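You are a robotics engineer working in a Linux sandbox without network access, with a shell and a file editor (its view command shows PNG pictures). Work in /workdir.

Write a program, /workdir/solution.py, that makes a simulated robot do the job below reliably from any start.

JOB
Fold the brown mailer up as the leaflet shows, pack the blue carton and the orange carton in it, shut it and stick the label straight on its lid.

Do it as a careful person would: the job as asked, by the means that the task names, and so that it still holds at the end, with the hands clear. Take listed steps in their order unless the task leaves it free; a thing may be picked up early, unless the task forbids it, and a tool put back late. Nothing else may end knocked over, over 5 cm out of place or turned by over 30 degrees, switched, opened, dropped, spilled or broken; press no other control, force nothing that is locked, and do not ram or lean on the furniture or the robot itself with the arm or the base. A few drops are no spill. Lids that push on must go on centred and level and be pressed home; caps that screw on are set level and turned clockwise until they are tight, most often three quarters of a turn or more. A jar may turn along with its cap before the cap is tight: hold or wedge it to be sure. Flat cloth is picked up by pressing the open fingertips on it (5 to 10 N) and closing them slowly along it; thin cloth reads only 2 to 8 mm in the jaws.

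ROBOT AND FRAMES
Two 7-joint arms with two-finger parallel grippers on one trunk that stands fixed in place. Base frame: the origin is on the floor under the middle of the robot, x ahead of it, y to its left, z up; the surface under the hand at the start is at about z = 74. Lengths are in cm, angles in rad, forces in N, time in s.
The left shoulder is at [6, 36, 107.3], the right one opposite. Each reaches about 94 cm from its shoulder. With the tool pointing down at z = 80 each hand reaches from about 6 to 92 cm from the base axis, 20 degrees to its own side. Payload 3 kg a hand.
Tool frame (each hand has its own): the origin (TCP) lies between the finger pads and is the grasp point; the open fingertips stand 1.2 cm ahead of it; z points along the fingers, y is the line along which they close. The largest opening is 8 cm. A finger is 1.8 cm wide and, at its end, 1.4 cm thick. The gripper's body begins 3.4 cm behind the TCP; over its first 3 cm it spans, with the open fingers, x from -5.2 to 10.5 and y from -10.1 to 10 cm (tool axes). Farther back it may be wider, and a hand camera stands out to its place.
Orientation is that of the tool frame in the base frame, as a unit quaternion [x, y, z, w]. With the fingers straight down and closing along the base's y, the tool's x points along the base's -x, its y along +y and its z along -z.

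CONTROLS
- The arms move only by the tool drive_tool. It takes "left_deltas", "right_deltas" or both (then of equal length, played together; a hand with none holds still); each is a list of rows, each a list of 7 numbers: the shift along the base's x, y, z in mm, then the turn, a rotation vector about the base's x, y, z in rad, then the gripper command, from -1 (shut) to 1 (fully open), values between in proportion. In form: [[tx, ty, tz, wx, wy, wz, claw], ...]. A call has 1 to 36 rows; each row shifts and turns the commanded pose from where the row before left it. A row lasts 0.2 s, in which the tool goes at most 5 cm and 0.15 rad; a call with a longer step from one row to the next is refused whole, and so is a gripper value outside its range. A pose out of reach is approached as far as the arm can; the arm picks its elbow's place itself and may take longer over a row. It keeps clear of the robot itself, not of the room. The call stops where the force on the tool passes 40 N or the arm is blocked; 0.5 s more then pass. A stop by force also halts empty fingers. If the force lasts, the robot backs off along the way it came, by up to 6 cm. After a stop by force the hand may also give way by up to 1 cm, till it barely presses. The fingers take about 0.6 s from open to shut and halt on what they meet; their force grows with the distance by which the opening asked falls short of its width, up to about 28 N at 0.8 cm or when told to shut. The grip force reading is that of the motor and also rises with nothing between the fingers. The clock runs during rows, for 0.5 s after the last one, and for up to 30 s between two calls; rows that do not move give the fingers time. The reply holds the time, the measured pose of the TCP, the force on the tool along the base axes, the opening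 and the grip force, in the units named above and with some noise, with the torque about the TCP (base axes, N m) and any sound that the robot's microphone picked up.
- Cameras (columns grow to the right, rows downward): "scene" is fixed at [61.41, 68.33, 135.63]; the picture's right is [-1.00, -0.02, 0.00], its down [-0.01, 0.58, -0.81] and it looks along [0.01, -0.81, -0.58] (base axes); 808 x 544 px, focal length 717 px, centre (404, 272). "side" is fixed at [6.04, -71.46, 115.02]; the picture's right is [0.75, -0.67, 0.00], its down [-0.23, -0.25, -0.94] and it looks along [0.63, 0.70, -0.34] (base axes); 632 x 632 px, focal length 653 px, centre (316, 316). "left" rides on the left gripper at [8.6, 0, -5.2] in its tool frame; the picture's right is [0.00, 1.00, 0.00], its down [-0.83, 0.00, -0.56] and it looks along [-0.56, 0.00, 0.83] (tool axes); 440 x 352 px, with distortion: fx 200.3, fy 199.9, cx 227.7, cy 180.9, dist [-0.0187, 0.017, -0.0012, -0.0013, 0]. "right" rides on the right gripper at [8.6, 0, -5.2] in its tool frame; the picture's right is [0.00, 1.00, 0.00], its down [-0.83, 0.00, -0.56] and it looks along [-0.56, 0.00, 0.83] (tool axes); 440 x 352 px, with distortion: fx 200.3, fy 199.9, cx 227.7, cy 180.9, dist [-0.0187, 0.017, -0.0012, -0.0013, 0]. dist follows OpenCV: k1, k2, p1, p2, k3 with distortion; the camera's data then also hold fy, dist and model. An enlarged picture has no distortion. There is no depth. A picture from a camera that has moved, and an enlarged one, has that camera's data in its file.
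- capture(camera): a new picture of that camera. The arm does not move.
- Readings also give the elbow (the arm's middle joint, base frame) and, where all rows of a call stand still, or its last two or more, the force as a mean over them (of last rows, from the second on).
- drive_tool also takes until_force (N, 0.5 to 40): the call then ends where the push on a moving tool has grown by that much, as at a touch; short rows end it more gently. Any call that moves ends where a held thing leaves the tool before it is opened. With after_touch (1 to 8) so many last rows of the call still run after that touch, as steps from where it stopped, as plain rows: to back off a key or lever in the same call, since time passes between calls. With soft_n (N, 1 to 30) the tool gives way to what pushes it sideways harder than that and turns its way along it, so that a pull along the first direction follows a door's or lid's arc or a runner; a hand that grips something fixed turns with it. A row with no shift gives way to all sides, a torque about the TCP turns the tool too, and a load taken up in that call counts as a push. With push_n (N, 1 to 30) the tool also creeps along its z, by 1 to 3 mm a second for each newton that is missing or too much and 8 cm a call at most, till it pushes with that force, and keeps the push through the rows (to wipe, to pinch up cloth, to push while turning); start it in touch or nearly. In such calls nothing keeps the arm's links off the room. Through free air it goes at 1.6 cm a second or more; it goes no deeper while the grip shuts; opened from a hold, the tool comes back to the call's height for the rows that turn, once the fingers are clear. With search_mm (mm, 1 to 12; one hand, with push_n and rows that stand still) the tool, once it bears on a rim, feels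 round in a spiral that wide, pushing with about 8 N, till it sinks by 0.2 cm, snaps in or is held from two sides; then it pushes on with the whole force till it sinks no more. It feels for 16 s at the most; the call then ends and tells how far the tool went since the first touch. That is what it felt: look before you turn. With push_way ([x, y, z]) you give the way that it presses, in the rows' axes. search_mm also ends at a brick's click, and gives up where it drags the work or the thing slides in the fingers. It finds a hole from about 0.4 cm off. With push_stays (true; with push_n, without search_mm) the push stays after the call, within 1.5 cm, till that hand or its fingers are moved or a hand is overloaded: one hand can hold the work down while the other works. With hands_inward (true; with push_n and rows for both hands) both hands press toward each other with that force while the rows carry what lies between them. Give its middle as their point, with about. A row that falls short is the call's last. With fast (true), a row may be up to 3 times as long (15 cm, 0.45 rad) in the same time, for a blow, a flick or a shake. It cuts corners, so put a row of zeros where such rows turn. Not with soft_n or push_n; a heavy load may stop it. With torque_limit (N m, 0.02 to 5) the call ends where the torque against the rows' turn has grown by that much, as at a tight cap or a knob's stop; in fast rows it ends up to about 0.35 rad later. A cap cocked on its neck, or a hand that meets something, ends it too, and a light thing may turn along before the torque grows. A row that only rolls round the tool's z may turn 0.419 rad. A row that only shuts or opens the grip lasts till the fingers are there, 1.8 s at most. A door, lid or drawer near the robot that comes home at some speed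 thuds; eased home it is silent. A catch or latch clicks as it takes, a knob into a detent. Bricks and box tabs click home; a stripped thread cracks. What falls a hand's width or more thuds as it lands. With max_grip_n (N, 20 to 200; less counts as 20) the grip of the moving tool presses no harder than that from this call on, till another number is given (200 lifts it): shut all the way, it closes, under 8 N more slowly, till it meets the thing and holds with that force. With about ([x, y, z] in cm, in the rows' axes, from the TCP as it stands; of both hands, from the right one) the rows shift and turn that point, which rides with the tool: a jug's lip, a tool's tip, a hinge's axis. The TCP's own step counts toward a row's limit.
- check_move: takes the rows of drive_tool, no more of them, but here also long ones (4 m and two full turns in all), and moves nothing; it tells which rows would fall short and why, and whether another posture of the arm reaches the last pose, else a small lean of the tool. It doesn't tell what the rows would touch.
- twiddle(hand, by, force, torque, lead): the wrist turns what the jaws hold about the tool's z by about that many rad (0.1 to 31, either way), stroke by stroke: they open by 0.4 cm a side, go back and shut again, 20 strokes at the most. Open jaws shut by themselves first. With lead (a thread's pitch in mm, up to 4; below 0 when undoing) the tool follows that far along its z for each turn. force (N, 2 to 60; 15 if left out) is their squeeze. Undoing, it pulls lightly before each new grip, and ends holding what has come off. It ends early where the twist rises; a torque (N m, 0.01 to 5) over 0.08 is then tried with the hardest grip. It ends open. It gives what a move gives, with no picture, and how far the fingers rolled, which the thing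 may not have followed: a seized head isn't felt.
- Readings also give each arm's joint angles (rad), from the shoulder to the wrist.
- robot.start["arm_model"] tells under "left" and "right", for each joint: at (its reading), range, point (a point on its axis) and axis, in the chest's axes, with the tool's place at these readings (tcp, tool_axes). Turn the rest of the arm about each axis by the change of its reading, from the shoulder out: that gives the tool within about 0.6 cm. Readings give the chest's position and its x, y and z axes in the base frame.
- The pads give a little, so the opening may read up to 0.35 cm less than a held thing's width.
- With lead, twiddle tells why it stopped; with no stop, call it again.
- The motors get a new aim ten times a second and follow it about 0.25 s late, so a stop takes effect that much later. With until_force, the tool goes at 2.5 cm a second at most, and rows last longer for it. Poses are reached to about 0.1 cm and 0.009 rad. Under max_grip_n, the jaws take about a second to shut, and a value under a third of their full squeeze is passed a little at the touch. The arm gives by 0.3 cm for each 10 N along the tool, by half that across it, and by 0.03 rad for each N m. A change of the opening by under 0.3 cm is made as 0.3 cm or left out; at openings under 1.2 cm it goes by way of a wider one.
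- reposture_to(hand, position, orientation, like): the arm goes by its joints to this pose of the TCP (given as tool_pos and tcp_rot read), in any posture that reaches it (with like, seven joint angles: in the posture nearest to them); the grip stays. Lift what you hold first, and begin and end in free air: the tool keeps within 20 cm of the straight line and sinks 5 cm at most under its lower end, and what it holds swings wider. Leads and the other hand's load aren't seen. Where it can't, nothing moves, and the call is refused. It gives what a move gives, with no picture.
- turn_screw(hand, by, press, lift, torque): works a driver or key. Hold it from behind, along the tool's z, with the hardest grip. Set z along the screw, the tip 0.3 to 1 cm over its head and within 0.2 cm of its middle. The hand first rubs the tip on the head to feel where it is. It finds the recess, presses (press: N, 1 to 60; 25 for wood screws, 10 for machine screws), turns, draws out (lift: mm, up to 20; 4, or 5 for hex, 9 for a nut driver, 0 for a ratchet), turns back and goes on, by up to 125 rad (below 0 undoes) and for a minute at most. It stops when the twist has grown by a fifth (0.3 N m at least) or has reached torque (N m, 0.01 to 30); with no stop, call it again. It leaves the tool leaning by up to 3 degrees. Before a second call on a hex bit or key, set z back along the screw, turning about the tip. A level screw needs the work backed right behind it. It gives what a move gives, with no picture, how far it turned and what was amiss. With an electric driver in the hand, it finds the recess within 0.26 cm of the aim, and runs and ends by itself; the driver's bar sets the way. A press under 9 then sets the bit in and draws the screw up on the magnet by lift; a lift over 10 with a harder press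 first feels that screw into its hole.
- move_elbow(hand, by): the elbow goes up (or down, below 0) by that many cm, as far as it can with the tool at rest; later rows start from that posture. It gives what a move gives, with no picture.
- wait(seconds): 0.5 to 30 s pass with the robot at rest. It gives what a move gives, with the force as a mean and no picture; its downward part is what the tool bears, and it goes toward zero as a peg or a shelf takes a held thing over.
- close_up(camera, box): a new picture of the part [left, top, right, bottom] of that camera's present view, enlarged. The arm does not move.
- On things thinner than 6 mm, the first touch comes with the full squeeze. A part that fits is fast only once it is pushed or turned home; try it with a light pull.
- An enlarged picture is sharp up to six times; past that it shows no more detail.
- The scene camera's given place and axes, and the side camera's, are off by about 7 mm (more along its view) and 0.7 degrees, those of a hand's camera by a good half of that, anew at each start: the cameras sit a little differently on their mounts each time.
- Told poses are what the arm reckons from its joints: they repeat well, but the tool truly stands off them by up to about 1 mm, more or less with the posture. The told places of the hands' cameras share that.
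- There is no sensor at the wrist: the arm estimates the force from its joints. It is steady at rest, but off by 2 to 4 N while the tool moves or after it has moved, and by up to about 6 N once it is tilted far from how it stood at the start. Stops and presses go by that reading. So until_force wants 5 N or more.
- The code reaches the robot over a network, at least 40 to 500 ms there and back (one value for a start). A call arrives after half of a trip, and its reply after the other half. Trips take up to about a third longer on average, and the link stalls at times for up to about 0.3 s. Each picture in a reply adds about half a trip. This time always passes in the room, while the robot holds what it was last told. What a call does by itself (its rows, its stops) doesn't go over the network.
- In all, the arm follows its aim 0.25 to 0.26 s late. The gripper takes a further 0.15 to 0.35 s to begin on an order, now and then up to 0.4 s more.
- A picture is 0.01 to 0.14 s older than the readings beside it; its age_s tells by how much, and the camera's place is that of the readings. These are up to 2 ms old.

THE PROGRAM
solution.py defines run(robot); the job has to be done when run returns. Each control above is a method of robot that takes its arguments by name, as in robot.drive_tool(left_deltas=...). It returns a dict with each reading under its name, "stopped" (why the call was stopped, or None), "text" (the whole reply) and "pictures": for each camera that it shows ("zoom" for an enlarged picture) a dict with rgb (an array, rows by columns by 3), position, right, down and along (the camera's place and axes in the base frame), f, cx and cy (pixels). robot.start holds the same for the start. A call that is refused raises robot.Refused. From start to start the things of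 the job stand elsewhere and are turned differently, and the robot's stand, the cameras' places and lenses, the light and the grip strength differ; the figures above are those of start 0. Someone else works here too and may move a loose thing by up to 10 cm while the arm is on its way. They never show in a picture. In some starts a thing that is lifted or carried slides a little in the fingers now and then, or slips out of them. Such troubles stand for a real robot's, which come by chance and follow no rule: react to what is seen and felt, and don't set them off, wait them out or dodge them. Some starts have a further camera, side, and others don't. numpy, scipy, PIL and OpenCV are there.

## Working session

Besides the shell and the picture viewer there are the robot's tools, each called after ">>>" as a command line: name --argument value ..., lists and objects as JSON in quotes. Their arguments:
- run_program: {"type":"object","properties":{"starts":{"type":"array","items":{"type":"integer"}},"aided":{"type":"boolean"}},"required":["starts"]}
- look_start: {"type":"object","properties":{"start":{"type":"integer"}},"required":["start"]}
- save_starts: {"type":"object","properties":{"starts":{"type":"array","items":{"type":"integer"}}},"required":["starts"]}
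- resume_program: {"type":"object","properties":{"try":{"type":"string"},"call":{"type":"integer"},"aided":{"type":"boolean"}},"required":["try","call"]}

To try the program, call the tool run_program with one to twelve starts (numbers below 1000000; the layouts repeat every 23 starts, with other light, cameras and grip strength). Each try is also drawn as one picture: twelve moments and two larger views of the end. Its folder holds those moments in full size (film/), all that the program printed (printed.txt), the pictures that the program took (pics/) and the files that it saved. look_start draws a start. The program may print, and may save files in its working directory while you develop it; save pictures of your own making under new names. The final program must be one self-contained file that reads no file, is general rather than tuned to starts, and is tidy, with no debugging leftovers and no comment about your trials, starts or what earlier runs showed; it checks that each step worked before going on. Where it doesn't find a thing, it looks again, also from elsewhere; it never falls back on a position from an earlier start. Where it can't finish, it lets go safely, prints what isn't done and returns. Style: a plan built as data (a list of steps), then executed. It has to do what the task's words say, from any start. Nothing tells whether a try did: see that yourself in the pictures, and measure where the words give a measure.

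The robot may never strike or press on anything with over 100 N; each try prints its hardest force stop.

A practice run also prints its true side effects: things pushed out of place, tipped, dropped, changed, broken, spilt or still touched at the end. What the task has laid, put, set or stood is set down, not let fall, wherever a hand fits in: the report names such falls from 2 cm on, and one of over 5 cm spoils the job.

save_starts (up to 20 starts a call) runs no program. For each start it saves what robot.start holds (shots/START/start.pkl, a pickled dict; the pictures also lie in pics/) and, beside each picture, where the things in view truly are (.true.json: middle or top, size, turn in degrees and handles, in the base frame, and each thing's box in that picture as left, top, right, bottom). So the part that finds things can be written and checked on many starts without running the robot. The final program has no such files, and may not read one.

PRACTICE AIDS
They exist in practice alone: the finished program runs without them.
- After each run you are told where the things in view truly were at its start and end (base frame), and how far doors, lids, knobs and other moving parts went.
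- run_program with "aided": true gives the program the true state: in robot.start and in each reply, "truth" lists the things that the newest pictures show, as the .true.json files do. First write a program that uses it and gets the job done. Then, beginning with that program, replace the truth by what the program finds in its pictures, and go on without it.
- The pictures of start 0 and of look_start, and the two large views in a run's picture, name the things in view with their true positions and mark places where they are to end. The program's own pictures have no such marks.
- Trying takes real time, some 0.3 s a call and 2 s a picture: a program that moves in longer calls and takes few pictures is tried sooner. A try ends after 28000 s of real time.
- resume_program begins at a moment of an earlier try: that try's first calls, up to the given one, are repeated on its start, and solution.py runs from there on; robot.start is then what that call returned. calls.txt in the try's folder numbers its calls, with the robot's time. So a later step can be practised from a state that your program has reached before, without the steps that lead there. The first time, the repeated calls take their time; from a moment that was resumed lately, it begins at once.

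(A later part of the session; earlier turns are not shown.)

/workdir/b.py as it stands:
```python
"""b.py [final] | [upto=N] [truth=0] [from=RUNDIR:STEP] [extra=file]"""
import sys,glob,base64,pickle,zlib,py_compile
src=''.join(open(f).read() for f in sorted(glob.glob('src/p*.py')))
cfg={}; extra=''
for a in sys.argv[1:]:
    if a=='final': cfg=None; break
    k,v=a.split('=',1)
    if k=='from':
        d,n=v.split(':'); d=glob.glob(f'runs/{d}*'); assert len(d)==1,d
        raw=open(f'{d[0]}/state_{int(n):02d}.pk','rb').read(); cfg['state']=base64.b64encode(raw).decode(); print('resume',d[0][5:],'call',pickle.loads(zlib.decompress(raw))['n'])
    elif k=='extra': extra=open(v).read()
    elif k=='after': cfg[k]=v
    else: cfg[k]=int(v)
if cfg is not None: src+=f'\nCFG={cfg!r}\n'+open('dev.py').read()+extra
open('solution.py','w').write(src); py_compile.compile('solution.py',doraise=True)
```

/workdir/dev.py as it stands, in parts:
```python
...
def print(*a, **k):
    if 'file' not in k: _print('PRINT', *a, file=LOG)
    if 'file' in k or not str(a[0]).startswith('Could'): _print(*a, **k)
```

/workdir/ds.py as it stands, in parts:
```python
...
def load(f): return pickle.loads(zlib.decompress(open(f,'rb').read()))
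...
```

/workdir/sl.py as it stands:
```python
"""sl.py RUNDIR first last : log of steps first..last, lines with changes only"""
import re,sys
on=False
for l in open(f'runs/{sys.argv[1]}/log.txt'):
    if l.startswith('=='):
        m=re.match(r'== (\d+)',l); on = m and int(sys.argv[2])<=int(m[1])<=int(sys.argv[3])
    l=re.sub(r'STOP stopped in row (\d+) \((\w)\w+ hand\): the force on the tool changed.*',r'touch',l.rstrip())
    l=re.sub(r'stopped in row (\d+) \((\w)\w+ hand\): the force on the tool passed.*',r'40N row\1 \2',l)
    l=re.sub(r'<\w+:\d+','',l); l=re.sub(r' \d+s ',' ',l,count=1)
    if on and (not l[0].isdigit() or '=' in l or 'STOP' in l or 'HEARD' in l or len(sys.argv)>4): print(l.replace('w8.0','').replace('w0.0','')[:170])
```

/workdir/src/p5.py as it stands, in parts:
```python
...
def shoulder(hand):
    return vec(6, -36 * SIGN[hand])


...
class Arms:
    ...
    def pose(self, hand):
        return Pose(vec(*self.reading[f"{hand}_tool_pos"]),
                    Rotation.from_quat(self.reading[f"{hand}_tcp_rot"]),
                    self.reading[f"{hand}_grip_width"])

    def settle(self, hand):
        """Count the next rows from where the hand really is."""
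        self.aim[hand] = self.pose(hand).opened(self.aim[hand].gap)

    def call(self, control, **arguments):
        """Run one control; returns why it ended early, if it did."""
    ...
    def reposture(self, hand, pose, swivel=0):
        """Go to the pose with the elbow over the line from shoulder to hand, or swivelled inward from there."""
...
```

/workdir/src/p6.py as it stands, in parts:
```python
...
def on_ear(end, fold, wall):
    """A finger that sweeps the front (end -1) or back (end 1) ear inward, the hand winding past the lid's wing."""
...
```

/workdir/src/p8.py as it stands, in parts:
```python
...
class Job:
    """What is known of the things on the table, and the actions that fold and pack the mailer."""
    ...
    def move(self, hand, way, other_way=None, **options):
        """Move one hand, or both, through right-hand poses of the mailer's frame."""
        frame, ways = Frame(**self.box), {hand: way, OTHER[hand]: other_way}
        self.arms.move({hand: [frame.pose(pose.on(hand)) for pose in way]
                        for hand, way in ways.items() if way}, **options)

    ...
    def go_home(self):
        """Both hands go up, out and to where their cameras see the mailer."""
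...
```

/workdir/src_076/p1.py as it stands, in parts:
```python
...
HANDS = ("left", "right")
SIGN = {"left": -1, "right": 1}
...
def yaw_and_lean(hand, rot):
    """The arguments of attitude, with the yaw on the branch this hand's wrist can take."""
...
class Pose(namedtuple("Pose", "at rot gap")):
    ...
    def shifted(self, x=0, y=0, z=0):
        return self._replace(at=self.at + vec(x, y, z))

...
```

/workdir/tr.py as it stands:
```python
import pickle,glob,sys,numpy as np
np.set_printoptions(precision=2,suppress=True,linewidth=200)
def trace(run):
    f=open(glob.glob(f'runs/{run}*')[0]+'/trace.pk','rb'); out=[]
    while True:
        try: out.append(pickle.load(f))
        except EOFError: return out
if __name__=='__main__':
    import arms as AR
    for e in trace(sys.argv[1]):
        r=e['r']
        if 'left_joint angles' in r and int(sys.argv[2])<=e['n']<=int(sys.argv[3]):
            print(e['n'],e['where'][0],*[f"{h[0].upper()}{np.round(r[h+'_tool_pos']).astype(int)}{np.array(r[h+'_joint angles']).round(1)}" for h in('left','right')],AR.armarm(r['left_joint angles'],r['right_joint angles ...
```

```bash
cd /workdir && cat src/p7.py | sed -n 1,120p
```

```text
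# ---------------------------------------------------------------- where to work

FACING = -90
OVERHANG_SETBACK = 6.7
BENCH_DISTANCES = (57, 58.5, 61)
SPIN_CENTRE = vec(0, 6.3, 0)
NOOKS = {"front": (13.55, -5.3), "back": (13.55, 5.3), "tuck": (7.25, 21.15)}
NOOK_PAIRS = [("front", "back"), ("back", "front"), ("front", "tuck"), ("tuck", "front")]
HAND_OUTLINE = np.array([(x, y, -3.4) for x in (-2.9, 2.9) for y in steps(-10.3, 10.3, 2.5)]
                        + [(x, y, -5) for x in steps(-5.3, 11.3, 2.5) for y in (-1.5, 1.5)])
SOLE_CLEARANCE = 0.13
SOLE = np.array([(x, y, 1.2) for x in steps(-0.9, 0.9, 0.15) for y in steps(-1.35, 1.35, 0.15)])

# What the mailer and the hands sweep over, at the table's edge and at the bench: first
# at the height of tall things, then at the height of the cartons.
EDGE_SWEEP = [rectangle(-31, 0, -3, 3), rectangle(-25, 22, -11, 11), rectangle(0, 32, 0, 28)]
BENCH_SWEEP = [rectangle(-31, 31, -7, 5), rectangle(-26, 26, -13, 13), rectangle(0, 30, 0, 22)]
CLOSING_SWEEP = [rectangle(-11, 11, -13, 13), rectangle(0, 30, 0, 22)]
EDGE_LOW_SWEEP = [rectangle(0, 28, 10, 20.5)]
CARRY_SWEEP = [rectangle(-21, 21, -6, 7)]
BENCH_LOW_SWEEP = [rectangle(-20, 21, -13, 16), rectangle(0, 30, -3.5, 2.5)]


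def room_left(taken):
    return ndimage.distance_transform_edt(~taken) * CELL


def raised_panels(box):
    return footprint([corners for corners in mailer_solids(box) if corners[:, 2].max() > box["z"] + 3])


def swept(outlines, *states):
    """The cells under these outlines as their frame goes straight from state to state."""
    return footprint([np.vstack([Frame(**state).point(prism(outline, 0, 0)) for state in states])
                      for outline in outlines])


def slide_route(box, site):
    """The flat mailer's states as it is shifted, turned on a spot within easy reach, and put on the site."""
    def line(first, last):
        return np.linspace(first, last, 1 + math.ceil(np.linalg.norm(last - first) / 1.5))

    start, end = (Frame(**state).point(SPIN_CENTRE) for state in (box, site))
    turn = wrap(site["yaw"] - box["yaw"])
    spot = end - X * np.clip(end[0] - 55, 0, 6) * (abs(turn) > 15)
    marks = [(centre, box["yaw"]) for centre in line(start, spot)]
    marks += [(spot, box["yaw"] + angle) for angle in steps(0, turn, 4)[1:]]
    marks += [(centre, box["yaw"] + turn) for centre in line(spot, end)[1:]]
    return [dict(zip("xyz", centre - about(Z, yaw).apply(SPIN_CENTRE)), yaw=yaw) for centre, yaw in marks]


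def slide_sweep(box, site):
    flat = np.vstack([panel.corners for panel in PANELS.values()])
    return footprint([Frame(**state).point(flat) for state in slide_route(box, site)])


def closing_place(site, bench, obstacles):
    """A free place near the bench at which the left hand reaches over the upright lid."""
    places = [dict(bench, x=max(site["x"], BENCH_DISTANCES[0]), y=max(bench["y"], y)) for y in (-5, -7, -9)]
    return min(places, key=lambda place: (swept(CLOSING_SWEEP, place) & obstacles).sum())


def carton_keep_out(site, bench):
    """Where no carton may lie: in the way of the folding, or to be fetched past the upright lid."""
    lid = Frame(**bench).point([12, 6, 0])[:2] - shoulder("right")
    out = GRID - shoulder("right")
    reach = np.linalg.norm(out, axis=2)
    along, beside = out @ lid / reach, out @ [lid[1], -lid[0]] / reach
    return (swept(EDGE_LOW_SWEEP, site) | swept(CARRY_SWEEP, site, bench) | swept(BENCH_LOW_SWEEP, bench)
            | ((along < reach) & (beside < 6)) | (reach > 83) | (reach < 35))


def carton_with(margin):
    return block(CARTON[0] + 2 * margin, CARTON[1] + 2 * margin, CARTON[2])


def lies_clear(carton, keep_out):
    return not (footprint(carton_with(0.3)(carton)) & keep_out).any()


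def parking_place(colour, cartons, keep_out, table, room):
    """The nearest place for this carton off the cells to be kept free, and what speaks against it."""
    carton = cartons[colour]
    others = footprint([carton_with(2)(other)[0] for name, other in cartons.items() if name != colour])
    drawbacks = (keep_out + 20 * (others | ~table)) * CELL ** 2
    costs = np.array([covered(drawbacks, carton_with(1), yaw) for yaw in (0, 90)])
    costs += np.linalg.norm(GRID - [carton["x"], carton["y"]], axis=2) / 30 + (12 - room).clip(0)
    costs += 5 * (np.linalg.norm(GRID - shoulder("right"), axis=2) - 75).clip(0)
    turn, *cell = np.unravel_index(costs.argmin(), costs.shape)
    return dict(zip("xy", GRID[tuple(cell)]), z=carton["z"], yaw=90 * turn), costs.min()


def choose_sites(box, edge, table, obstacles, cartons):
    """The mailer's place at the table's edge, its place for the later folds, and the cells they need."""
    choices, room = [], room_left(obstacles)
    for y in (*range(-30, -1, 2), *range(2, 15, 2)):
        site = dict(x=edge + OVERHANG_SETBACK, y=y, z=box["z"], yaw=FACING)
        on_the_way = slide_sweep(box, site)
        for x in {max(site["x"], x) for x in BENCH_DISTANCES}:
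            bench = dict(site, x=x)
            blocked = (on_the_way | swept(EDGE_SWEEP, site) | swept(BENCH_SWEEP, site, bench)) & obstacles
            keep_out, places = on_the_way | carton_keep_out(site, bench) | ~table, dict(cartons)
            cost = blocked.sum() / 2 + 0.3 * abs(abs(y) - 8) + 0.5 * abs(x - 58)
            for colour in cartons:
                if not lies_clear(cartons[colour], keep_out):
                    places[colour], drawback = parking_place(colour, places, keep_out, table, room)
                    cost += 1 + 2 * drawback
            choices.append((cost, site, bench, keep_out))
    return min(choices, key=lambda choice: choice[0])[1:]


def comfort(hand, pose, room):
    """By about how many cm a low hand keeps within reach and off tall things; it may have many places."""
    reach = np.linalg.norm(pose.at[..., :2] - shoulder(hand), axis=-1)
    yaw = yaw_and_lean(hand, pose.rot)[0] * SIGN[hand]
    clearance = value_at(room, pose.at[..., None, :] + pose.rot.apply(HAND_OUTLINE)).min(-1)
    margin = np.min([reach - 30, spare_reach(hand, pose) - 1.2, clearance - 1], 0)
    return np.minimum(margin, min(yaw + 50, 225 - yaw) / 5)
```

```bash
cd /workdir; python3 sl.py 085_start297 8 8 all | cut -c1-200 | head -40; python3 tr.py 085_start297 75 100 | cut -c1-200; cat arms.py | head -70
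```

```text
== 8 fold the right ears in (call 93)
94 fold_ears:1467 R[-2,0,-2]
95 fold_ears:1468 L[-1,0,0] l=1
97 land:1162 L[-1,0,-1]
98 land:1163 L[-1,0,0] Lt=0 touch
99 land:1164 L[-6,1,16] M=(55.0,-7.1,0.1,-89)
100 nudge_lid:1522 L[-6,1,16] R[-3,0,0] M=(55.0,-7.1,0.2,-89)
101 nudge_lid:1523 L[-6,1,16] R[-2,0,-3] bw=74 l=0 Rw=9
102 nudge_lid:1524 L[-6,2,17] R[-2,0,1]
103 fold_ears:1475 L[-6,1,16] R[-2,1,0]
104 fold_ears:1476 L[-6,1,17] R[-2,0,-2] M=(55.0,-7.1,0.1,-89)
105 fold_ears:1477 L[-6,1,16] R[-2,-1,0] bw=78 Li=1 Rbe=150
106 fold_ears:1477 L[-6,1,16] R[-2,-1,0]
107 fold_ears:1479 L[-6,1,16] R[-1,2,-2] Rbe=88 M=(55.0,-7.1,0.2,-89)
108 fold_ears:1481 L[-6,1,16] R[-3,0,-2] Li=0
109 fold_ears:1482 L[-4,-1,17] R[0,-1,0] fw=84 Rfe=152 Rt=1 M=(55.5,-7.1,0.2,-88)
110 fold_ears:1482 L[-4,-1,17] R[0,-1,0]
111 fold_ears:1483 L[-3,0,16] R[-3,-1,-1] Rfe=89 Ri=1
112 fold_ears:1485 L[-1,0,-1]
113 go_home:1128 L[-2,-3,-1] R[-2,0,-2]
LOOK err [0.02 0.05 0.22] Rfe=89(-4) Rbe=88(-6)
75 raise_back:1438 L[55 -8 76][ 1.   0.8 -0.2  1.8  0.2  0.4  0.7] R[ 72 -26  80][-0.3  1.   0.2  1.5  1.1  1.2  0.7] (23.2, 'wrist', 'wrist')
76 raise_back:1439 L[55 -8 77][ 1.   0.8 -0.2  1.8  0.2  0.5  0.7] R[ 72 -26  80][-0.3  1.   0.2  1.5  1.1  1.2  0.7] (23.6, 'wrist', 'wrist')
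77 go_home:1128 L[63 16 94][ 0.3  0.3 -0.   2.1  0.5  0.8 -1.7] R[ 63 -31  94][-0.4  0.3  0.4  2.1  0.3  0.8 -1.8] (34.2, 'bulge', 'bulge')
80 fold_back:1445 L[55 10 81][ 0.3  0.5  0.2  2.2  0.9  0.4 -1.9] R[ 73 -26  81][-0.3  1.   0.3  1.5  1.   1.2  0.8] (42.3, 'bulge', 'bulge')
82 land:1162 L[55 10 76][ 0.3  0.6  0.2  2.2  1.   0.3 -2. ] R[ 73 -26  81][-0.3  1.   0.3  1.5  1.   1.2  0.8] (41.3, 'bulge', 'wrist')
83 land:1163 L[55 10 76][ 0.3  0.6  0.2  2.2  1.   0.3 -2. ] R[ 73 -26  81][-0.3  1.   0.3  1.5  1.   1.2  0.8] (41.1, 'bulge', 'wrist')
84 land:1164 L[55 10 76][ 0.3  0.6  0.2  2.2  1.   0.3 -2. ] R[ 73 -26  81][-0.3  1.   0.3  1.5  1.   1.2  0.8] (41.1, 'bulge', 'wrist')
85 fold_back:1449 L[55 10 76][ 0.3  0.6  0.2  2.2  1.   0.3 -2. ] R[ 57 -14  80][-0.2  0.7  0.5  2.   0.2  0.8 -1.1] (14.0, 'bulge', 'bulge')
86 fold_back:1450 L[55 10 76][ 0.3  0.6  0.2  2.2  1.   0.3 -2. ] R[ 58 -13  78][-0.2  0.7  0.5  2.   0.2  0.8 -1.1] (12.8, 'bulge', 'bulge')
87 fold_back:1450 L[55 10 76][ 0.3  0.6  0.2  2.2  1.   0.3 -2. ] R[ 58 -13  78][-0.2  0.7  0.5  2.   0.2  0.8 -1.1] (12.9, 'bulge', 'bulge')
88 fold_back:1452 L[55 10 76][ 0.3  0.6  0.2  2.2  1.   0.3 -2. ] R[ 68 -26  86][-0.4  0.8  0.3  1.7  0.9  1.3  0.5] (38.0, 'bulge', 'wrist')
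89 fold_back:1454 L[55 10 77][ 0.3  0.6  0.2  2.2  1.   0.3 -2. ] R[ 68 -26  86][-0.4  0.8  0.3  1.7  0.9  1.3  0.5] (38.6, 'bulge', 'wrist')
90 go_home:1128 L[63 17 94][ 0.2  0.3  0.   2.1  0.5  0.8 -1.7] R[ 63 -31  94][-0.5  0.3  0.5  2.1  0.3  0.8 -1.8] (34.7, 'bulge', 'bulge')
91 go_home:1136 L[63 17 94][ 0.2  0.3  0.   2.1  0.5  0.8 -1.7] R[ 63 -31  94][-0.3  0.3  0.3  2.1  0.4  0.8 -1.8] (34.4, 'bulge', 'bulge')
94 fold_ears:1467 L[63 17 94][ 0.2  0.3  0.   2.1  0.5  0.8 -1.7] R[ 63 -31  94][ 0.1  0.2 -0.1  2.1  0.5  0.8 -1.9] (34.1, 'bulge', 'bulge')
95 fold_ears:1468 L[55 10 81][ 0.3  0.5  0.2  2.2  0.9  0.4 -1.9] R[ 63 -31  94][ 0.1  0.2 -0.1  2.1  0.5  0.8 -1.9] (29.4, 'bulge', 'bulge')
97 land:1162 L[55 10 76][ 0.3  0.6  0.2  2.2  0.9  0.3 -2. ] R[ 63 -31  94][ 0.1  0.2 -0.1  2.1  0.5  0.8 -1.9] (30.5, 'bulge', 'bulge')
98 land:1163 L[55 10 76][ 0.3  0.6  0.2  2.2  0.9  0.3 -2. ] R[ 63 -31  94][ 0.1  0.2 -0.1  2.1  0.5  0.8 -1.9] (30.6, 'bulge', 'bulge')
99 land:1164 L[55 10 76][ 0.3  0.6  0.2  2.2  0.9  0.3 -2. ] R[ 63 -31  94][ 0.1  0.2 -0.1  2.1  0.5  0.8 -1.9] (30.7, 'bulge', 'bulge')
100 nudge_lid:1522 L[55 10 76][ 0.3  0.6  0.2  2.2  0.9  0.3 -2. ] R[ 53 -17  86][ 0.2  0.2  0.1  2.4  0.9  0.5 -2. ] (16.2, 'bulge', 'bulge')
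import numpy as np
from kin import Kin
KN={h:Kin(h) for h in('left','right')}
def caps(h,q):
    """capsules: name, a, b, radius"""
    tp,R,P,X=KN[h].fk(np.array(q,float)); S,E,W,J=P[1],P[3],P[5],P[6]; z=R[:,2]; k=1 if h=='right' else -1; f=X[4]*np.sign(X[4]@(W-E))
    return [('upper',S,E,6.5),('fore',W-38.4*f,W,5.5),('bulge',W+7.5*k*X[5],W-15*f+6.5*k*X[5],5.5),('wrist',W,J,5.),('flange',J-12*z,tp-11*z,4.6)],(S,E,W,J,X)
def segd(a,b,c,d,n=25):
    t=np.linspace(0,1,n)[:,None]; U=a+(b-a)*t; V=c+(d-c)*t; return np.linalg.norm(U[:,None]-V[None],axis=2).min()
def armarm(ql,qr): return sorted((round(float(segd(a[1],a[2],b[1],b[2])-a[3]-b[3]),1),a[0],b[0]) for a in caps('left',ql)[0] for b in caps('right',qr)[0])[:3]
def solve(h,p,R,q0=None):
    k=1 if h=='right' else -1; az=np.arctan2(p[1]+36*k,p[0]-6)
    if q0 is None:
        up=-R.apply([0,0,1]); from scipy.spatial.transform import Rotation as Ro
        ax=np.cross(up,[0,0,1]); n=np.linalg.norm(ax); x=-(Ro.from_rotvec(ax/max(n,1e-9)*np.arctan2(n,up[2]))*R).apply([1,0,0]); yaw=(np.arctan2(x[1],x[0])-k*1.3+np.pi)%(2*np.pi)+k*1.3-np.pi
        q0=[k*az,.2,0,1.95,0,1.,k*(az-yaw)]
    return KN[h].ik(p,R,q0)
def report(B,L=None,R=None,prev=None):
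    Q={}; out=''
    for h,q in(('left',L),('right',R)):
        if q is None: continue
        Q[h],e=solve(h,B.P(q[0]),B.R*q[1],prev and prev.get(h)); m=KN[h].margin(Q[h]); low=min((min(c[1][2],c[2][2])-c[3]-74,c[0]) for c in caps(h,Q[h])[0])
        out+=f"{h[0]}{Q[h].round(1)} e={e:.1f} m={m.min():.2f}@{m.argmin()+1} low={low[0]:.0f} "
    if len(Q)==2: out+=str(armarm(Q['left'],Q['right'])[0])
    return out,Q
if __name__=='__main__':
    np.set_printoptions(precision=2,suppress=True,linewidth=200)
    ql=[0.447,0.349,0.145,2.203,-0.087,0.597,0.653]; qr=[0.101,1.485,1.126,0.813,-0.86,1.484,-2.358]
    for h,q in(('left',ql),('right',qr)):
        tp,R,P,X=KN[h].fk(np.array(q)); print(tp,'\n',np.c_[P,X])
    print(armarm(ql,qr))
    print(caps('right',[0.311,0.986,-0.096,1.295,0.122,0.845,0.611])[0][1])
```

```bash
cd /workdir && python3 sl.py 085_start297 9 9 | cut -c1-200 | head -30; python3 tr.py 085_start297 101 135 | cut -c1-150; cat kin.py; python3 - <<'E'
import pickle
s=pickle.load(open('shots/0/start.pkl','rb')) if __import__('os').path.exists('shots/0/start.pkl') else None
print([ (j['range']) for j in s['arm_model']['left']['joints']] if s and 'joints' in s['arm_model']['left'] else s and s['arm_model']['left'].keys())
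E
```

```text
== 9 fold the left ears in (call 115)
117 fold_ears:1468 R[-2,1,-1] fw=80
120 land:1163 R[-2,0,-1] Rt=0 Ri=0 touch
124 fold_ears:1477 L[-2,2,-1] R[-5,1,16] Lbe=149
126 fold_ears:1479 L[-2,1,1] R[-5,1,15] Lbe=87
128 fold_ears:1482 L[1,0,-2] R[-5,2,15] fw=91 Lfe=105 Ro=2 M=(55.5,-7.1,0.4,-88,t2) left hand out of reach, approached as far as the arm can: row 13 (row 13: joint 5, 6 a
PRINT Could not fold the left ears in this time: a pose is out of reach.
131 let_go:1153 L[0,1,-1] R[-5,1,16] Lfe=58 Ro=0 Ri=1 M=(55.5,-7.1,0.2,-88) left hand out of reach, approached as far as the arm can: row 3 (row 3: joint 5, 6 at its end 
133 let_go:1153 R[-2,1,-4] fw=83 Ri=0
139 go_home:1132 L[0,-1,0] Lw=0 M=(55.7,-7.0,0.1,-89)
LOOK err [ 0.04 -0.09  0.24] fw=83 bw=78 Lfe=58 Lbe=87
148 land:1163 R[-3,0,-1] M=(55.7,-7.0,0.2,-89) touch
152 fold_ears:1477 L[-1,1,-1] R[-7,2,16] bw=77 Lfe=54 Lbe=148
154 fold_ears:1479 L[-1,-1,1] R[-6,2,15] Lbe=88
156 fold_ears:1482 L[0,-2,-2] R[-7,2,16] fw=82 Lfe=88 left hand out of reach, approached as far as the arm can: row 12 (row 12: joint 5, 6 at its end (1 is at the shoulde
PRINT Could not fold the left ears in this time: a pose is out of reach.
159 let_go:1153 L[0,0,-2] R[-7,1,16] Lfe=82 left hand out of reach, approached as far as the arm can: row 2 (row 2: joint 5, 6 at its end (1 is at the shoulder); short by
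161 let_go:1153 R[-2,2,-2] fw=81 Lfe=81 M=(55.7,-7.1,0.1,-88)
162 go_home:1128 L[-1,-1,-2] R[-2,1,-2] Lfe=77 M=(55.7,-7.3,0.2,-88) left hand out of reach, approached as far as the arm can: row 1 (row 1: joint 5, 6 at its end (1 is a
163 let_go:1152 L[0,0,-1] fw=82 M=(55.7,-7.3,0.1,-88)
164 let_go:1153 L[-2,-1,-2] Lfe=58 left hand out of reach, approached as far as the arm can: row 1 (row 1: joint 5, 6 at its end (1 is at the shoulder); short by 0.7 cm a
167 go_home:1132 L[1,0,-1] Rfe=88 Rbe=87
LOOK err [ 0.02 -0.07  0.04]
176 land:1163 R[-3,0,0] M=(55.7,-7.3,0.2,-88) touch
180 fold_ears:1477 L[0,2,-2] R[-8,1,16] fw=81 bw=76 Lfe=54 Lbe=147
181 fold_ears:1477 L[0,2,-2] R[-8,1,16] M=(55.7,-7.3,0.1,-88)
182 fold_ears:1479 L[0,1,-2] R[-8,0,16] Lbe=88 M=(55.7,-7.3,0.2,-88)
184 fold_ears:1482 L[-2,2,-2] R[-7,1,16] Lfe=92 left hand out of reach, approached as far as the arm can: row 12 (row 12: joint 5, 6 at its end (1 is at the shoulder); sh
PRINT Could not fold the left ears in this time: a pose is out of reach.
185 let_go:1142 R[-8,1,16] Lfe=91
101 nudge_lid:1523 L[55 10 76][ 0.3  0.6  0.2  2.2  0.9  0.3 -2. ] R[ 62 -17  88][ 0.2  0.4  0.1  2.1  0.7  0.7 -1.9] (17.6, 'bulge', 'bulge')
102 nudge_lid:1524 L[55 10 76][ 0.3  0.6  0.2  2.2  0.9  0.3 -2. ] R[ 57 -27  89][ 0.   0.2  0.   2.3  0.7  0.7 -2.1] (26.3, 'bulge', 'bulge')
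103 fold_ears:1475 L[55 10 76][ 0.3  0.6  0.2  2.2  0.9  0.3 -2. ] R[ 60 -21  85][ 0.1  0.4  0.1  2.2  1.   0.6 -2.1] (21.6, 'bulge', 'bulge')
104 fold_ears:1476 L[55 10 76][ 0.3  0.6  0.2  2.2  0.9  0.3 -2. ] R[ 60 -17  78][ 0.1  0.6  0.2  2.1  1.1  0.5 -2.2] (16.5, 'bulge', 'bulge')
105 fold_ears:1477 L[55 10 76][ 0.3  0.6  0.2  2.2  0.9  0.3 -2. ] R[57 -9 78][ 0.7  0.6 -0.   2.2  1.  -0.  -0.6] (1.1, 'bulge', 'bulge')
106 fold_ears:1477 L[55 10 76][ 0.3  0.6  0.2  2.2  0.9  0.3 -2. ] R[57 -9 78][ 0.7  0.6 -0.   2.2  1.  -0.  -0.6] (1.1, 'bulge', 'bulge')
107 fold_ears:1479 L[55 10 76][ 0.3  0.6  0.2  2.2  0.9  0.3 -2. ] R[ 53 -15  85][ 0.5  0.3  0.   2.5  0.9  0.  -0.8] (8.8, 'bulge', 'bulge')
108 fold_ears:1481 L[55 10 76][ 0.3  0.6  0.2  2.2  0.9  0.3 -2. ] R[ 46 -18  77][ 0.4  0.4  0.1  2.5  1.2  0.2 -0.7] (11.6, 'bulge', 'bulge')
109 fold_ears:1482 L[55 10 76][ 0.3  0.6  0.2  2.2  0.9  0.3 -2. ] R[ 53 -14  78][ 0.5  0.5 -0.1  2.3  1.   0.3 -0.5] (7.5, 'bulge', 'bulge')
110 fold_ears:1482 L[55 10 76][ 0.3  0.6  0.2  2.2  0.9  0.3 -2. ] R[ 53 -14  78][ 0.5  0.5 -0.1  2.3  1.   0.3 -0.5] (7.5, 'bulge', 'bulge')
111 fold_ears:1483 L[55 10 76][ 0.3  0.6  0.2  2.2  0.9  0.3 -2. ] R[ 52 -19  86][ 0.5  0.2 -0.2  2.5  0.8  0.4 -0.4] (14.8, 'bulge', 'bulge')
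112 fold_ears:1485 L[55 10 78][ 0.3  0.6  0.2  2.2  0.9  0.3 -2. ] R[ 52 -19  86][ 0.5  0.2 -0.2  2.5  0.8  0.4 -0.4] (14.3, 'bulge', 'bulge')
113 go_home:1128 L[63 17 94][ 0.2  0.3  0.   2.1  0.5  0.7 -1.7] R[ 63 -31  94][ 0.2  0.3 -0.2  2.1  0.5  0.9 -1.9] (33.7, 'bulge', 'bulge')
116 fold_ears:1467 L[63 17 94][ 0.3  0.3 -0.   2.1  0.5  0.8 -1.7] R[ 63 -31  94][ 0.2  0.3 -0.2  2.1  0.5  0.9 -1.9] (33.6, 'bulge', 'bulge')
117 fold_ears:1468 L[63 17 94][ 0.3  0.3 -0.   2.1  0.5  0.8 -1.7] R[ 56 -24  81][ 0.2  0.4 -0.1  2.3  0.9  0.6 -2.2] (28.5, 'bulge', 'bulge')
119 land:1162 L[63 17 94][ 0.3  0.3 -0.   2.1  0.5  0.8 -1.7] R[ 56 -24  76][ 0.2  0.5 -0.   2.2  1.   0.5 -2.3] (28.9, 'bulge', 'bulge')
120 land:1163 L[63 17 94][ 0.3  0.3 -0.   2.1  0.5  0.8 -1.7] R[ 56 -24  76][ 0.2  0.5  0.   2.2  1.   0.5 -2.3] (28.9, 'bulge', 'bulge')
121 land:1164 L[63 17 94][ 0.3  0.3 -0.   2.1  0.5  0.8 -1.7] R[ 56 -24  76][ 0.2  0.5  0.   2.2  1.   0.5 -2.3] (29.0, 'bulge', 'bulge')
122 fold_ears:1475 L[59  7 85][ 0.3  0.5  0.2  2.1  1.1  0.4 -1.8] R[ 56 -24  76][ 0.2  0.5  0.   2.2  1.   0.5 -2.3] (20.3, 'bulge', 'bulge')
123 fold_ears:1476 L[60  3 78][ 0.3  0.7  0.2  2.   1.2  0.3 -1.9] R[ 56 -24  76][ 0.2  0.5  0.   2.2  1.   0.5 -2.3] (15.4, 'bulge', 'bulge')
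124 fold_ears:1477 L[57 -5 78][ 0.7  1.   0.1  1.2  2.9 -0.6 -2.4] R[ 56 -24  76][ 0.2  0.5  0.   2.2  1.   0.5 -2.3] (2.2, 'fore', 'bulge')
125 fold_ears:1477 L[57 -5 78][ 0.7  1.   0.1  1.2  2.9 -0.6 -2.4] R[ 56 -24  76][ 0.2  0.5  0.   2.2  1.   0.5 -2.3] (2.2, 'fore', 'bulge')
126 fold_ears:1479 L[54  0 85][ 0.4  0.7  0.4  1.7  2.6 -0.5 -2.4] R[ 56 -24  76][ 0.2  0.5  0.   2.2  1.   0.5 -2.3] (8.4, 'fore', 'bulge')
127 fold_ears:1481 L[46  4 77][ 0.1  0.8  0.6  1.9  2.5 -0.4 -2. ] R[ 56 -24  76][ 0.2  0.5  0.   2.2  1.   0.5 -2.3] (13.8, 'fore', 'bulge')
128 fold_ears:1482 L[53  2 78][ 0.2  0.9  0.5  1.5  2.9 -0.6 -2.4] R[ 56 -24  76][ 0.2  0.5  0.   2.2  1.   0.5 -2.3] (14.2, 'fore', 'bulge')
129 let_go:1142 L[53  2 78][ 0.2  0.9  0.5  1.5  2.9 -0.6 -2.4] R[ 56 -24  76][ 0.2  0.5  0.   2.2  1.   0.5 -2.3] (14.3, 'fore', 'bulge')
130 let_go:1152 L[53  2 78][ 0.2  0.9  0.5  1.5  2.9 -0.6 -2.4] R[ 56 -24  76][ 0.2  0.5  0.   2.2  1.   0.5 -2.3] (14.3, 'fore', 'bulge')
131 let_go:1153 L[53  3 81][ 0.2  0.8  0.5  1.6  2.9 -0.6 -2.4] R[ 56 -24  76][ 0.2  0.5  0.   2.2  1.   0.5 -2.3] (15.6, 'fore', 'bulge')
132 let_go:1152 L[53  3 81][ 0.2  0.8  0.5  1.6  2.9 -0.6 -2.4] R[ 56 -24  76][ 0.2  0.5  0.   2.2  1.   0.5 -2.3] (15.5, 'fore', 'bulge')
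133 let_go:1153 L[53  3 81][ 0.2  0.8  0.5  1.6  2.9 -0.6 -2.4] R[ 56 -27  82][ 0.2  0.4 -0.1  2.3  0.9  0.6 -2.2] (18.9, 'fore', 'bulge')
134 go_home:1128 L[53  3 81][ 0.2  0.8  0.5  1.6  2.9 -0.6 -2.4] R[ 56 -27  85][ 0.2  0.3 -0.1  2.3  0.8  0.6 -2.2] (19.6, 'fore', 'bulge')
135 let_go:1152 L[53  3 81][ 0.2  0.8  0.5  1.6  2.9 -0.6 -2.4] R[ 56 -27  85][ 0.2  0.3 -0.1  2.3  0.8  0.6 -2.2] (19.6, 'fore', 'bulge')
import numpy as np, pickle
from scipy.spatial.transform import Rotation as Ro
_S=pickle.load(open('/workdir/shots/0/start.pkl','rb'))
MODEL=_S['arm_model']; CH=np.array([0,0.02,107.29])
def rot(a,t):
    K=np.array([[0,-a[2],a[1]],[a[2],0,-a[0]],[-a[1],a[0],0]]); return np.eye(3)+np.sin(t)*K+(1-np.cos(t))*K@K
class Kin:
    def __init__(s,h):
        m=MODEL[h]; s.at=np.array(m['at']); s.rng=np.array(m['range']); s.pt=np.array(m['point'])+CH
        s.ax=np.array(m['axis']); s.ax/=np.linalg.norm(s.ax,axis=1)[:,None]; s.tcp=np.array(m['tcp'])+CH; s.R0=np.array(m['tool_axes']).T
    def fk(s,q):
        R=np.eye(3); t=np.zeros(3); P=[];X=[]
        for i in range(7):
            P.append(R@s.pt[i]+t); X.append(R@s.ax[i]); r=rot(s.ax[i],q[i]-s.at[i])
            t=t+R@(s.pt[i]-r@s.pt[i]); R=R@r
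        return R@s.tcp+t,R@s.R0,np.array(P),np.array(X)
    def ik(s,p,R,q,n=60,center=0.0):
        R=R.as_matrix(); q=np.array(q,float); mid=s.rng.mean(1); half=(s.rng[:,1]-s.rng[:,0])/2
        for i in range(n):
            tp,tR,P,X=s.fk(q); e=np.r_[(p-tp)/30,Ro.from_matrix(R@tR.T).as_rotvec()]
            if np.linalg.norm(e)<1e-4 and center==0: break
            J=np.vstack([np.cross(X,tp-P).T/30,X.T]); Jp=J.T@np.linalg.inv(J@J.T+1e-4*np.eye(6))
            d=Jp@e; g=-((q-mid)/half)**5*center; d=d+g-Jp@(J@g)
            d*=min(1,.4/max(1e-9,np.abs(d).max())); q=np.clip(q+d,s.rng[:,0],s.rng[:,1])
        tp,tR,P,X=s.fk(q)
        return q,np.linalg.norm(p-tp)+30*Ro.from_matrix(R@tR.T).magnitude()
    def margin(s,q): return np.minimum(q-s.rng[:,0],s.rng[:,1]-q)
dict_keys(['at', 'range', 'point', 'axis', 'slides', 'tcp', 'tool_axes'])
```

```bash
cd /workdir && cat > x_sw.py <<'E'
def run(robot):
    job = Job(robot); A = job.arms
    job.box = dict(x=55.5, y=-7, z=74, yaw=-90)
    job.go_home()
    def show(tag, h): print(tag, h[0], np.array(A.reading[f'{h}_joint angles']).round(2), np.array(A.reading[f'{h}_elbow']).round(0), A.reading['t'])
    for h in HANDS:
        show('home', h); pose = A.aim[h]
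        out = pose.at[:2] - shoulder(h); b = SIGN[h] * math.atan2(out[1], out[0]); roll = b - SIGN[h] * math.radians(yaw_and_lean(h, pose.rot)[0])
        for s in (0.5, 0.0, 1.0, 0.0):
            like = [b + .75 * s, .3, -s, 2.1, .5 + .35 * s, .8 + .15 * s, roll - .2 * s]
            try: A.call(robot.reposture_to, hand=h, position=pose.at.tolist(), orientation=pose.rot.as_quat().tolist(), like=like); show(f'like{s}', h)
            except Trouble as e: print(e)
        A.reposture(h, pose, .5); show('old .5', h)
        for by in (-1, -1, -2):
            try: A.call(robot.move_elbow, hand=h, by=by); show(f'elbow{by}', h)
            except Trouble as e: print(e)
        A.settle(h)
        s0 = on_ear(1, -30, 79)
        job.move(h, [s0.shifted(5, 0, 24)]); show('high', h)
        job.move(h, [on_ear(1, f, 79).shifted(z=14) for f in (-30, 0, 25)]); show('f25', h)
        job.move(h, [on_ear(1, f, 79).shifted(z=14) for f in (55, 100, 150)]); show('f150', h)
        job.go_home(); show('home', h)
E
python3 b.py extra=x_sw.py
```

```text
(no output)
```

>>> run_program --starts '[297]' --aided true

```text
start 297: the program ran to its end; ended at 61 s after 27 calls; force stops 0; side effects: none; picture: runs/086_start297/film.png
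truly, at the start (base frame, cm): brown mailer middle [63.8, -27.7, 74.1], turned -18.0 degrees; blue carton middle [66.2, -44.7, 75.1], turned 90.0 degrees; brown mailer inside top [63.9, -27.3, 74.3], turned -18.0 degrees; orange carton middle [78.2, -45.1, 75.1], turned -164.0 degrees; label middle [71.6, 23.8, 81.5], turned -76.0 degrees; brown mailer tuck flap middle [71.1, -5.4, 74.1], turned to -0.0 degrees (shut 90.0, open 0.0); brown mailer left lid wing middle [59.6, -9.4, 74.1], turned to 0.0 degrees (shut 90.0, open 0.0); brown mailer lid middle [68.7, -12.5, 74.1], turned to -0.0 degrees (shut 90.0, open 0.0); brown mailer left front ear middle [51.0, -31.8, 74.1], turned to -0.0 degrees (shut 90.0, open 0.0); brown mailer front wall middle [61.3, -35.3, 74.1], turned to 0.0 degrees (shut 90.0, open 0.0); brown mailer right lid wing middle [77.9, -15.4, 74.1], turned to 0.0 degrees (shut 90.0, open 0.0); brown mailer left back ear middle [55.9, -16.8, 74.1], turned to 0.0 degrees (shut 90.0, open 0.0); brown mailer back wall middle [66.3, -20.0, 74.1], turned to -0.0 degrees (shut 90.0, open 0.0); label feeder middle [76.1, 24.8, 77.7], turned -76.0 degrees; brown mailer left outer wall middle [52.9, -24.1, 74.1], turned to -0.0 degrees (shut 90.0, open 0.0); brown mailer left wall top middle [50.0, -23.2, 74.1], turned to -0.0 degrees (shut 90.0, open 0.0)
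truly, at the end (base frame, cm): brown mailer middle [63.8, -27.7, 74.1], turned -18.0 degrees; blue carton middle [66.2, -44.7, 75.1], turned 90.0 degrees; brown mailer inside top [63.9, -27.3, 74.3], turned -18.0 degrees; orange carton middle [78.2, -45.1, 75.1], turned -164.0 degrees; label middle [71.6, 23.8, 81.5], turned -76.0 degrees; brown mailer front wall middle [61.3, -35.3, 74.1], turned to 0.0 degrees (shut 90.0, open 0.0); label feeder middle [76.1, 24.8, 77.7], turned -76.0 degrees; brown mailer right front ear middle [71.6, -38.6, 74.1], turned to -0.0 degrees (shut 90.0, open 0.0); brown mailer back wall middle [66.3, -20.0, 74.1], turned to -0.0 degrees (shut 90.0, open 0.0); brown mailer right outer wall middle [74.7, -31.3, 74.1], turned to -0.0 degrees (shut 90.0, open 0.0); brown mailer left front ear middle [51.0, -31.8, 74.1], turned to -0.0 degrees (shut 90.0, open 0.0); brown mailer left outer wall middle [52.9, -24.1, 74.1], turned to -0.0 degrees (shut 90.0, open 0.0); brown mailer right wall top middle [77.5, -32.2, 74.1], turned to 0.0 degrees (shut 90.0, open 0.0); brown mailer left wall top middle [50.0, -23.2, 74.1], turned to -0.0 degrees (shut 90.0, open 0.0); brown mailer right back ear middle [76.6, -23.5, 74.1], turned to 0.0 degrees (shut 90.0, open 0.0); brown mailer left back ear middle [55.9, -16.8, 74.1], turned to 0.0 degrees (shut 90.0, open 0.0)
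truly, parts that move: brown mailer tuck flap turns from 90 (shut) to 0 (open) degrees: -0 at the start, -0 to -0 on the way, -0 at the end; brown mailer left lid wing turns from 90 (shut) to 0 (open) degrees: 0 at the start, 0 to 0 on the way, 0 at the end; brown mailer lid turns from 90 (shut) to 0 (open) degrees: -0 at the start, -0 to -0 on the way, -0 at the end; brown mailer left front ear turns from 90 (shut) to 0 (open) degrees: -0 at the start, -0 to -0 on the way, -0 at the end; brown mailer front wall turns from 90 (shut) to 0 (open) degrees: 0 at the start, 0 to 0 on the way, 0 at the end; brown mailer right lid wing turns from 90 (shut) to 0 (open) degrees: 0 at the start, 0 to 0 on the way, 0 at the end; brown mailer left back ear turns from 90 (shut) to 0 (open) degrees: 0 at the start, 0 to 0 on the way, 0 at the end; brown mailer back wall turns from 90 (shut) to 0 (open) degrees: -0 at the start, -0 to -0 on the way, -0 at the end
home l [-0.04  0.3   0.32  2.07  0.38  0.72 -1.6 ] [ 23.  34. 135.] 3.9
like0.5 l [ 0.59  0.31 -0.34  2.05  0.63  0.81 -1.76] [ 22.  29. 135.] 5.9
like0.0 l [-0.02  0.3   0.29  2.07  0.4   0.73 -1.61] [ 23.  34. 135.] 7.8
like1.0 l [ 0.98  0.4  -0.78  2.04  0.83  0.9  -1.87] [ 21.  24. 134.] 10.5
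like0.0 l [-0.02  0.3   0.29  2.08  0.39  0.72 -1.61] [ 23.  34. 135.] 13.1
old .5 l [ 0.29  0.29 -0.03  2.06  0.52  0.76 -1.69] [ 22.  31. 135.] 14.6
elbow-1 l [ 0.8   0.35 -0.58  2.04  0.74  0.85 -1.82] [ 21.  27. 135.] 16.2
elbow-1 l [ 0.96  0.4  -0.75  2.04  0.82  0.9  -1.87] [ 21.  25. 134.] 17.5
elbow-2 l [ 1.19  0.53 -1.03  2.02  1.    1.02 -1.96] [ 20.  20. 132.] 18.9
high l [ 1.46  0.29 -1.13  2.1   1.02  0.87 -1.65] [ 15.  24. 137.] 20.2
f25 l [ 1.56  0.51 -0.96  2.18  1.46  0.48 -1.4 ] [ 13.  16. 133.] 22.5
f150 l [ 1.72  0.81 -1.11  1.97  1.12  0.64 -0.22] [  9.  10. 126.] 25.3
home l [-0.04  0.3   0.31  2.07  0.38  0.73 -1.59] [ 23.  34. 135.] 33.2
home r [-0.11  0.25  0.13  2.12  0.44  0.82 -1.87] [ 22. -37. 136.] 33.2
like0.5 r [ 0.16  0.26 -0.16  2.11  0.53  0.85 -1.93] [ 22. -35. 136.] 34.6
like0.0 r [-0.26  0.26  0.29  2.12  0.38  0.81 -1.83] [ 22. -38. 136.] 36.2
like1.0 r [ 0.77  0.36 -0.8   2.08  0.76  0.96 -2.07] [ 22. -29. 135.] 39.0
like0.0 r [-0.26  0.26  0.29  2.12  0.39  0.8  -1.83] [ 22. -38. 136.] 41.7
old .5 r [ 0.07  0.25 -0.06  2.11  0.5   0.84 -1.9 ] [ 22. -35. 136.] 43.2
elbow-1 r [ 0.6   0.3  -0.61  2.09  0.68  0.92 -2.02] [ 22. -31. 135.] 44.9
elbow-1 r [ 0.83  0.38 -0.87  2.08  0.8   0.98 -2.09] [ 22. -28. 135.] 46.2
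elbow-2 r [ 1.04  0.53 -1.13  2.06  0.97  1.1  -2.18] [ 22. -23. 133.] 47.6
high r [ 1.47  0.18 -1.38  2.21  0.92  0.95 -1.84] [ 15. -30. 138.] 49.0
f25 r [ 1.51  0.35 -1.13  2.38  1.47  0.53 -1.69] [ 14. -22. 136.] 51.3
f150 r [ 1.73  0.64 -1.21  2.25  1.21  0.56 -0.55] [ 10. -14. 131.] 53.3
home r [-0.3   0.26  0.32  2.12  0.38  0.81 -1.83] [ 22. -38. 136.] 60.6
```

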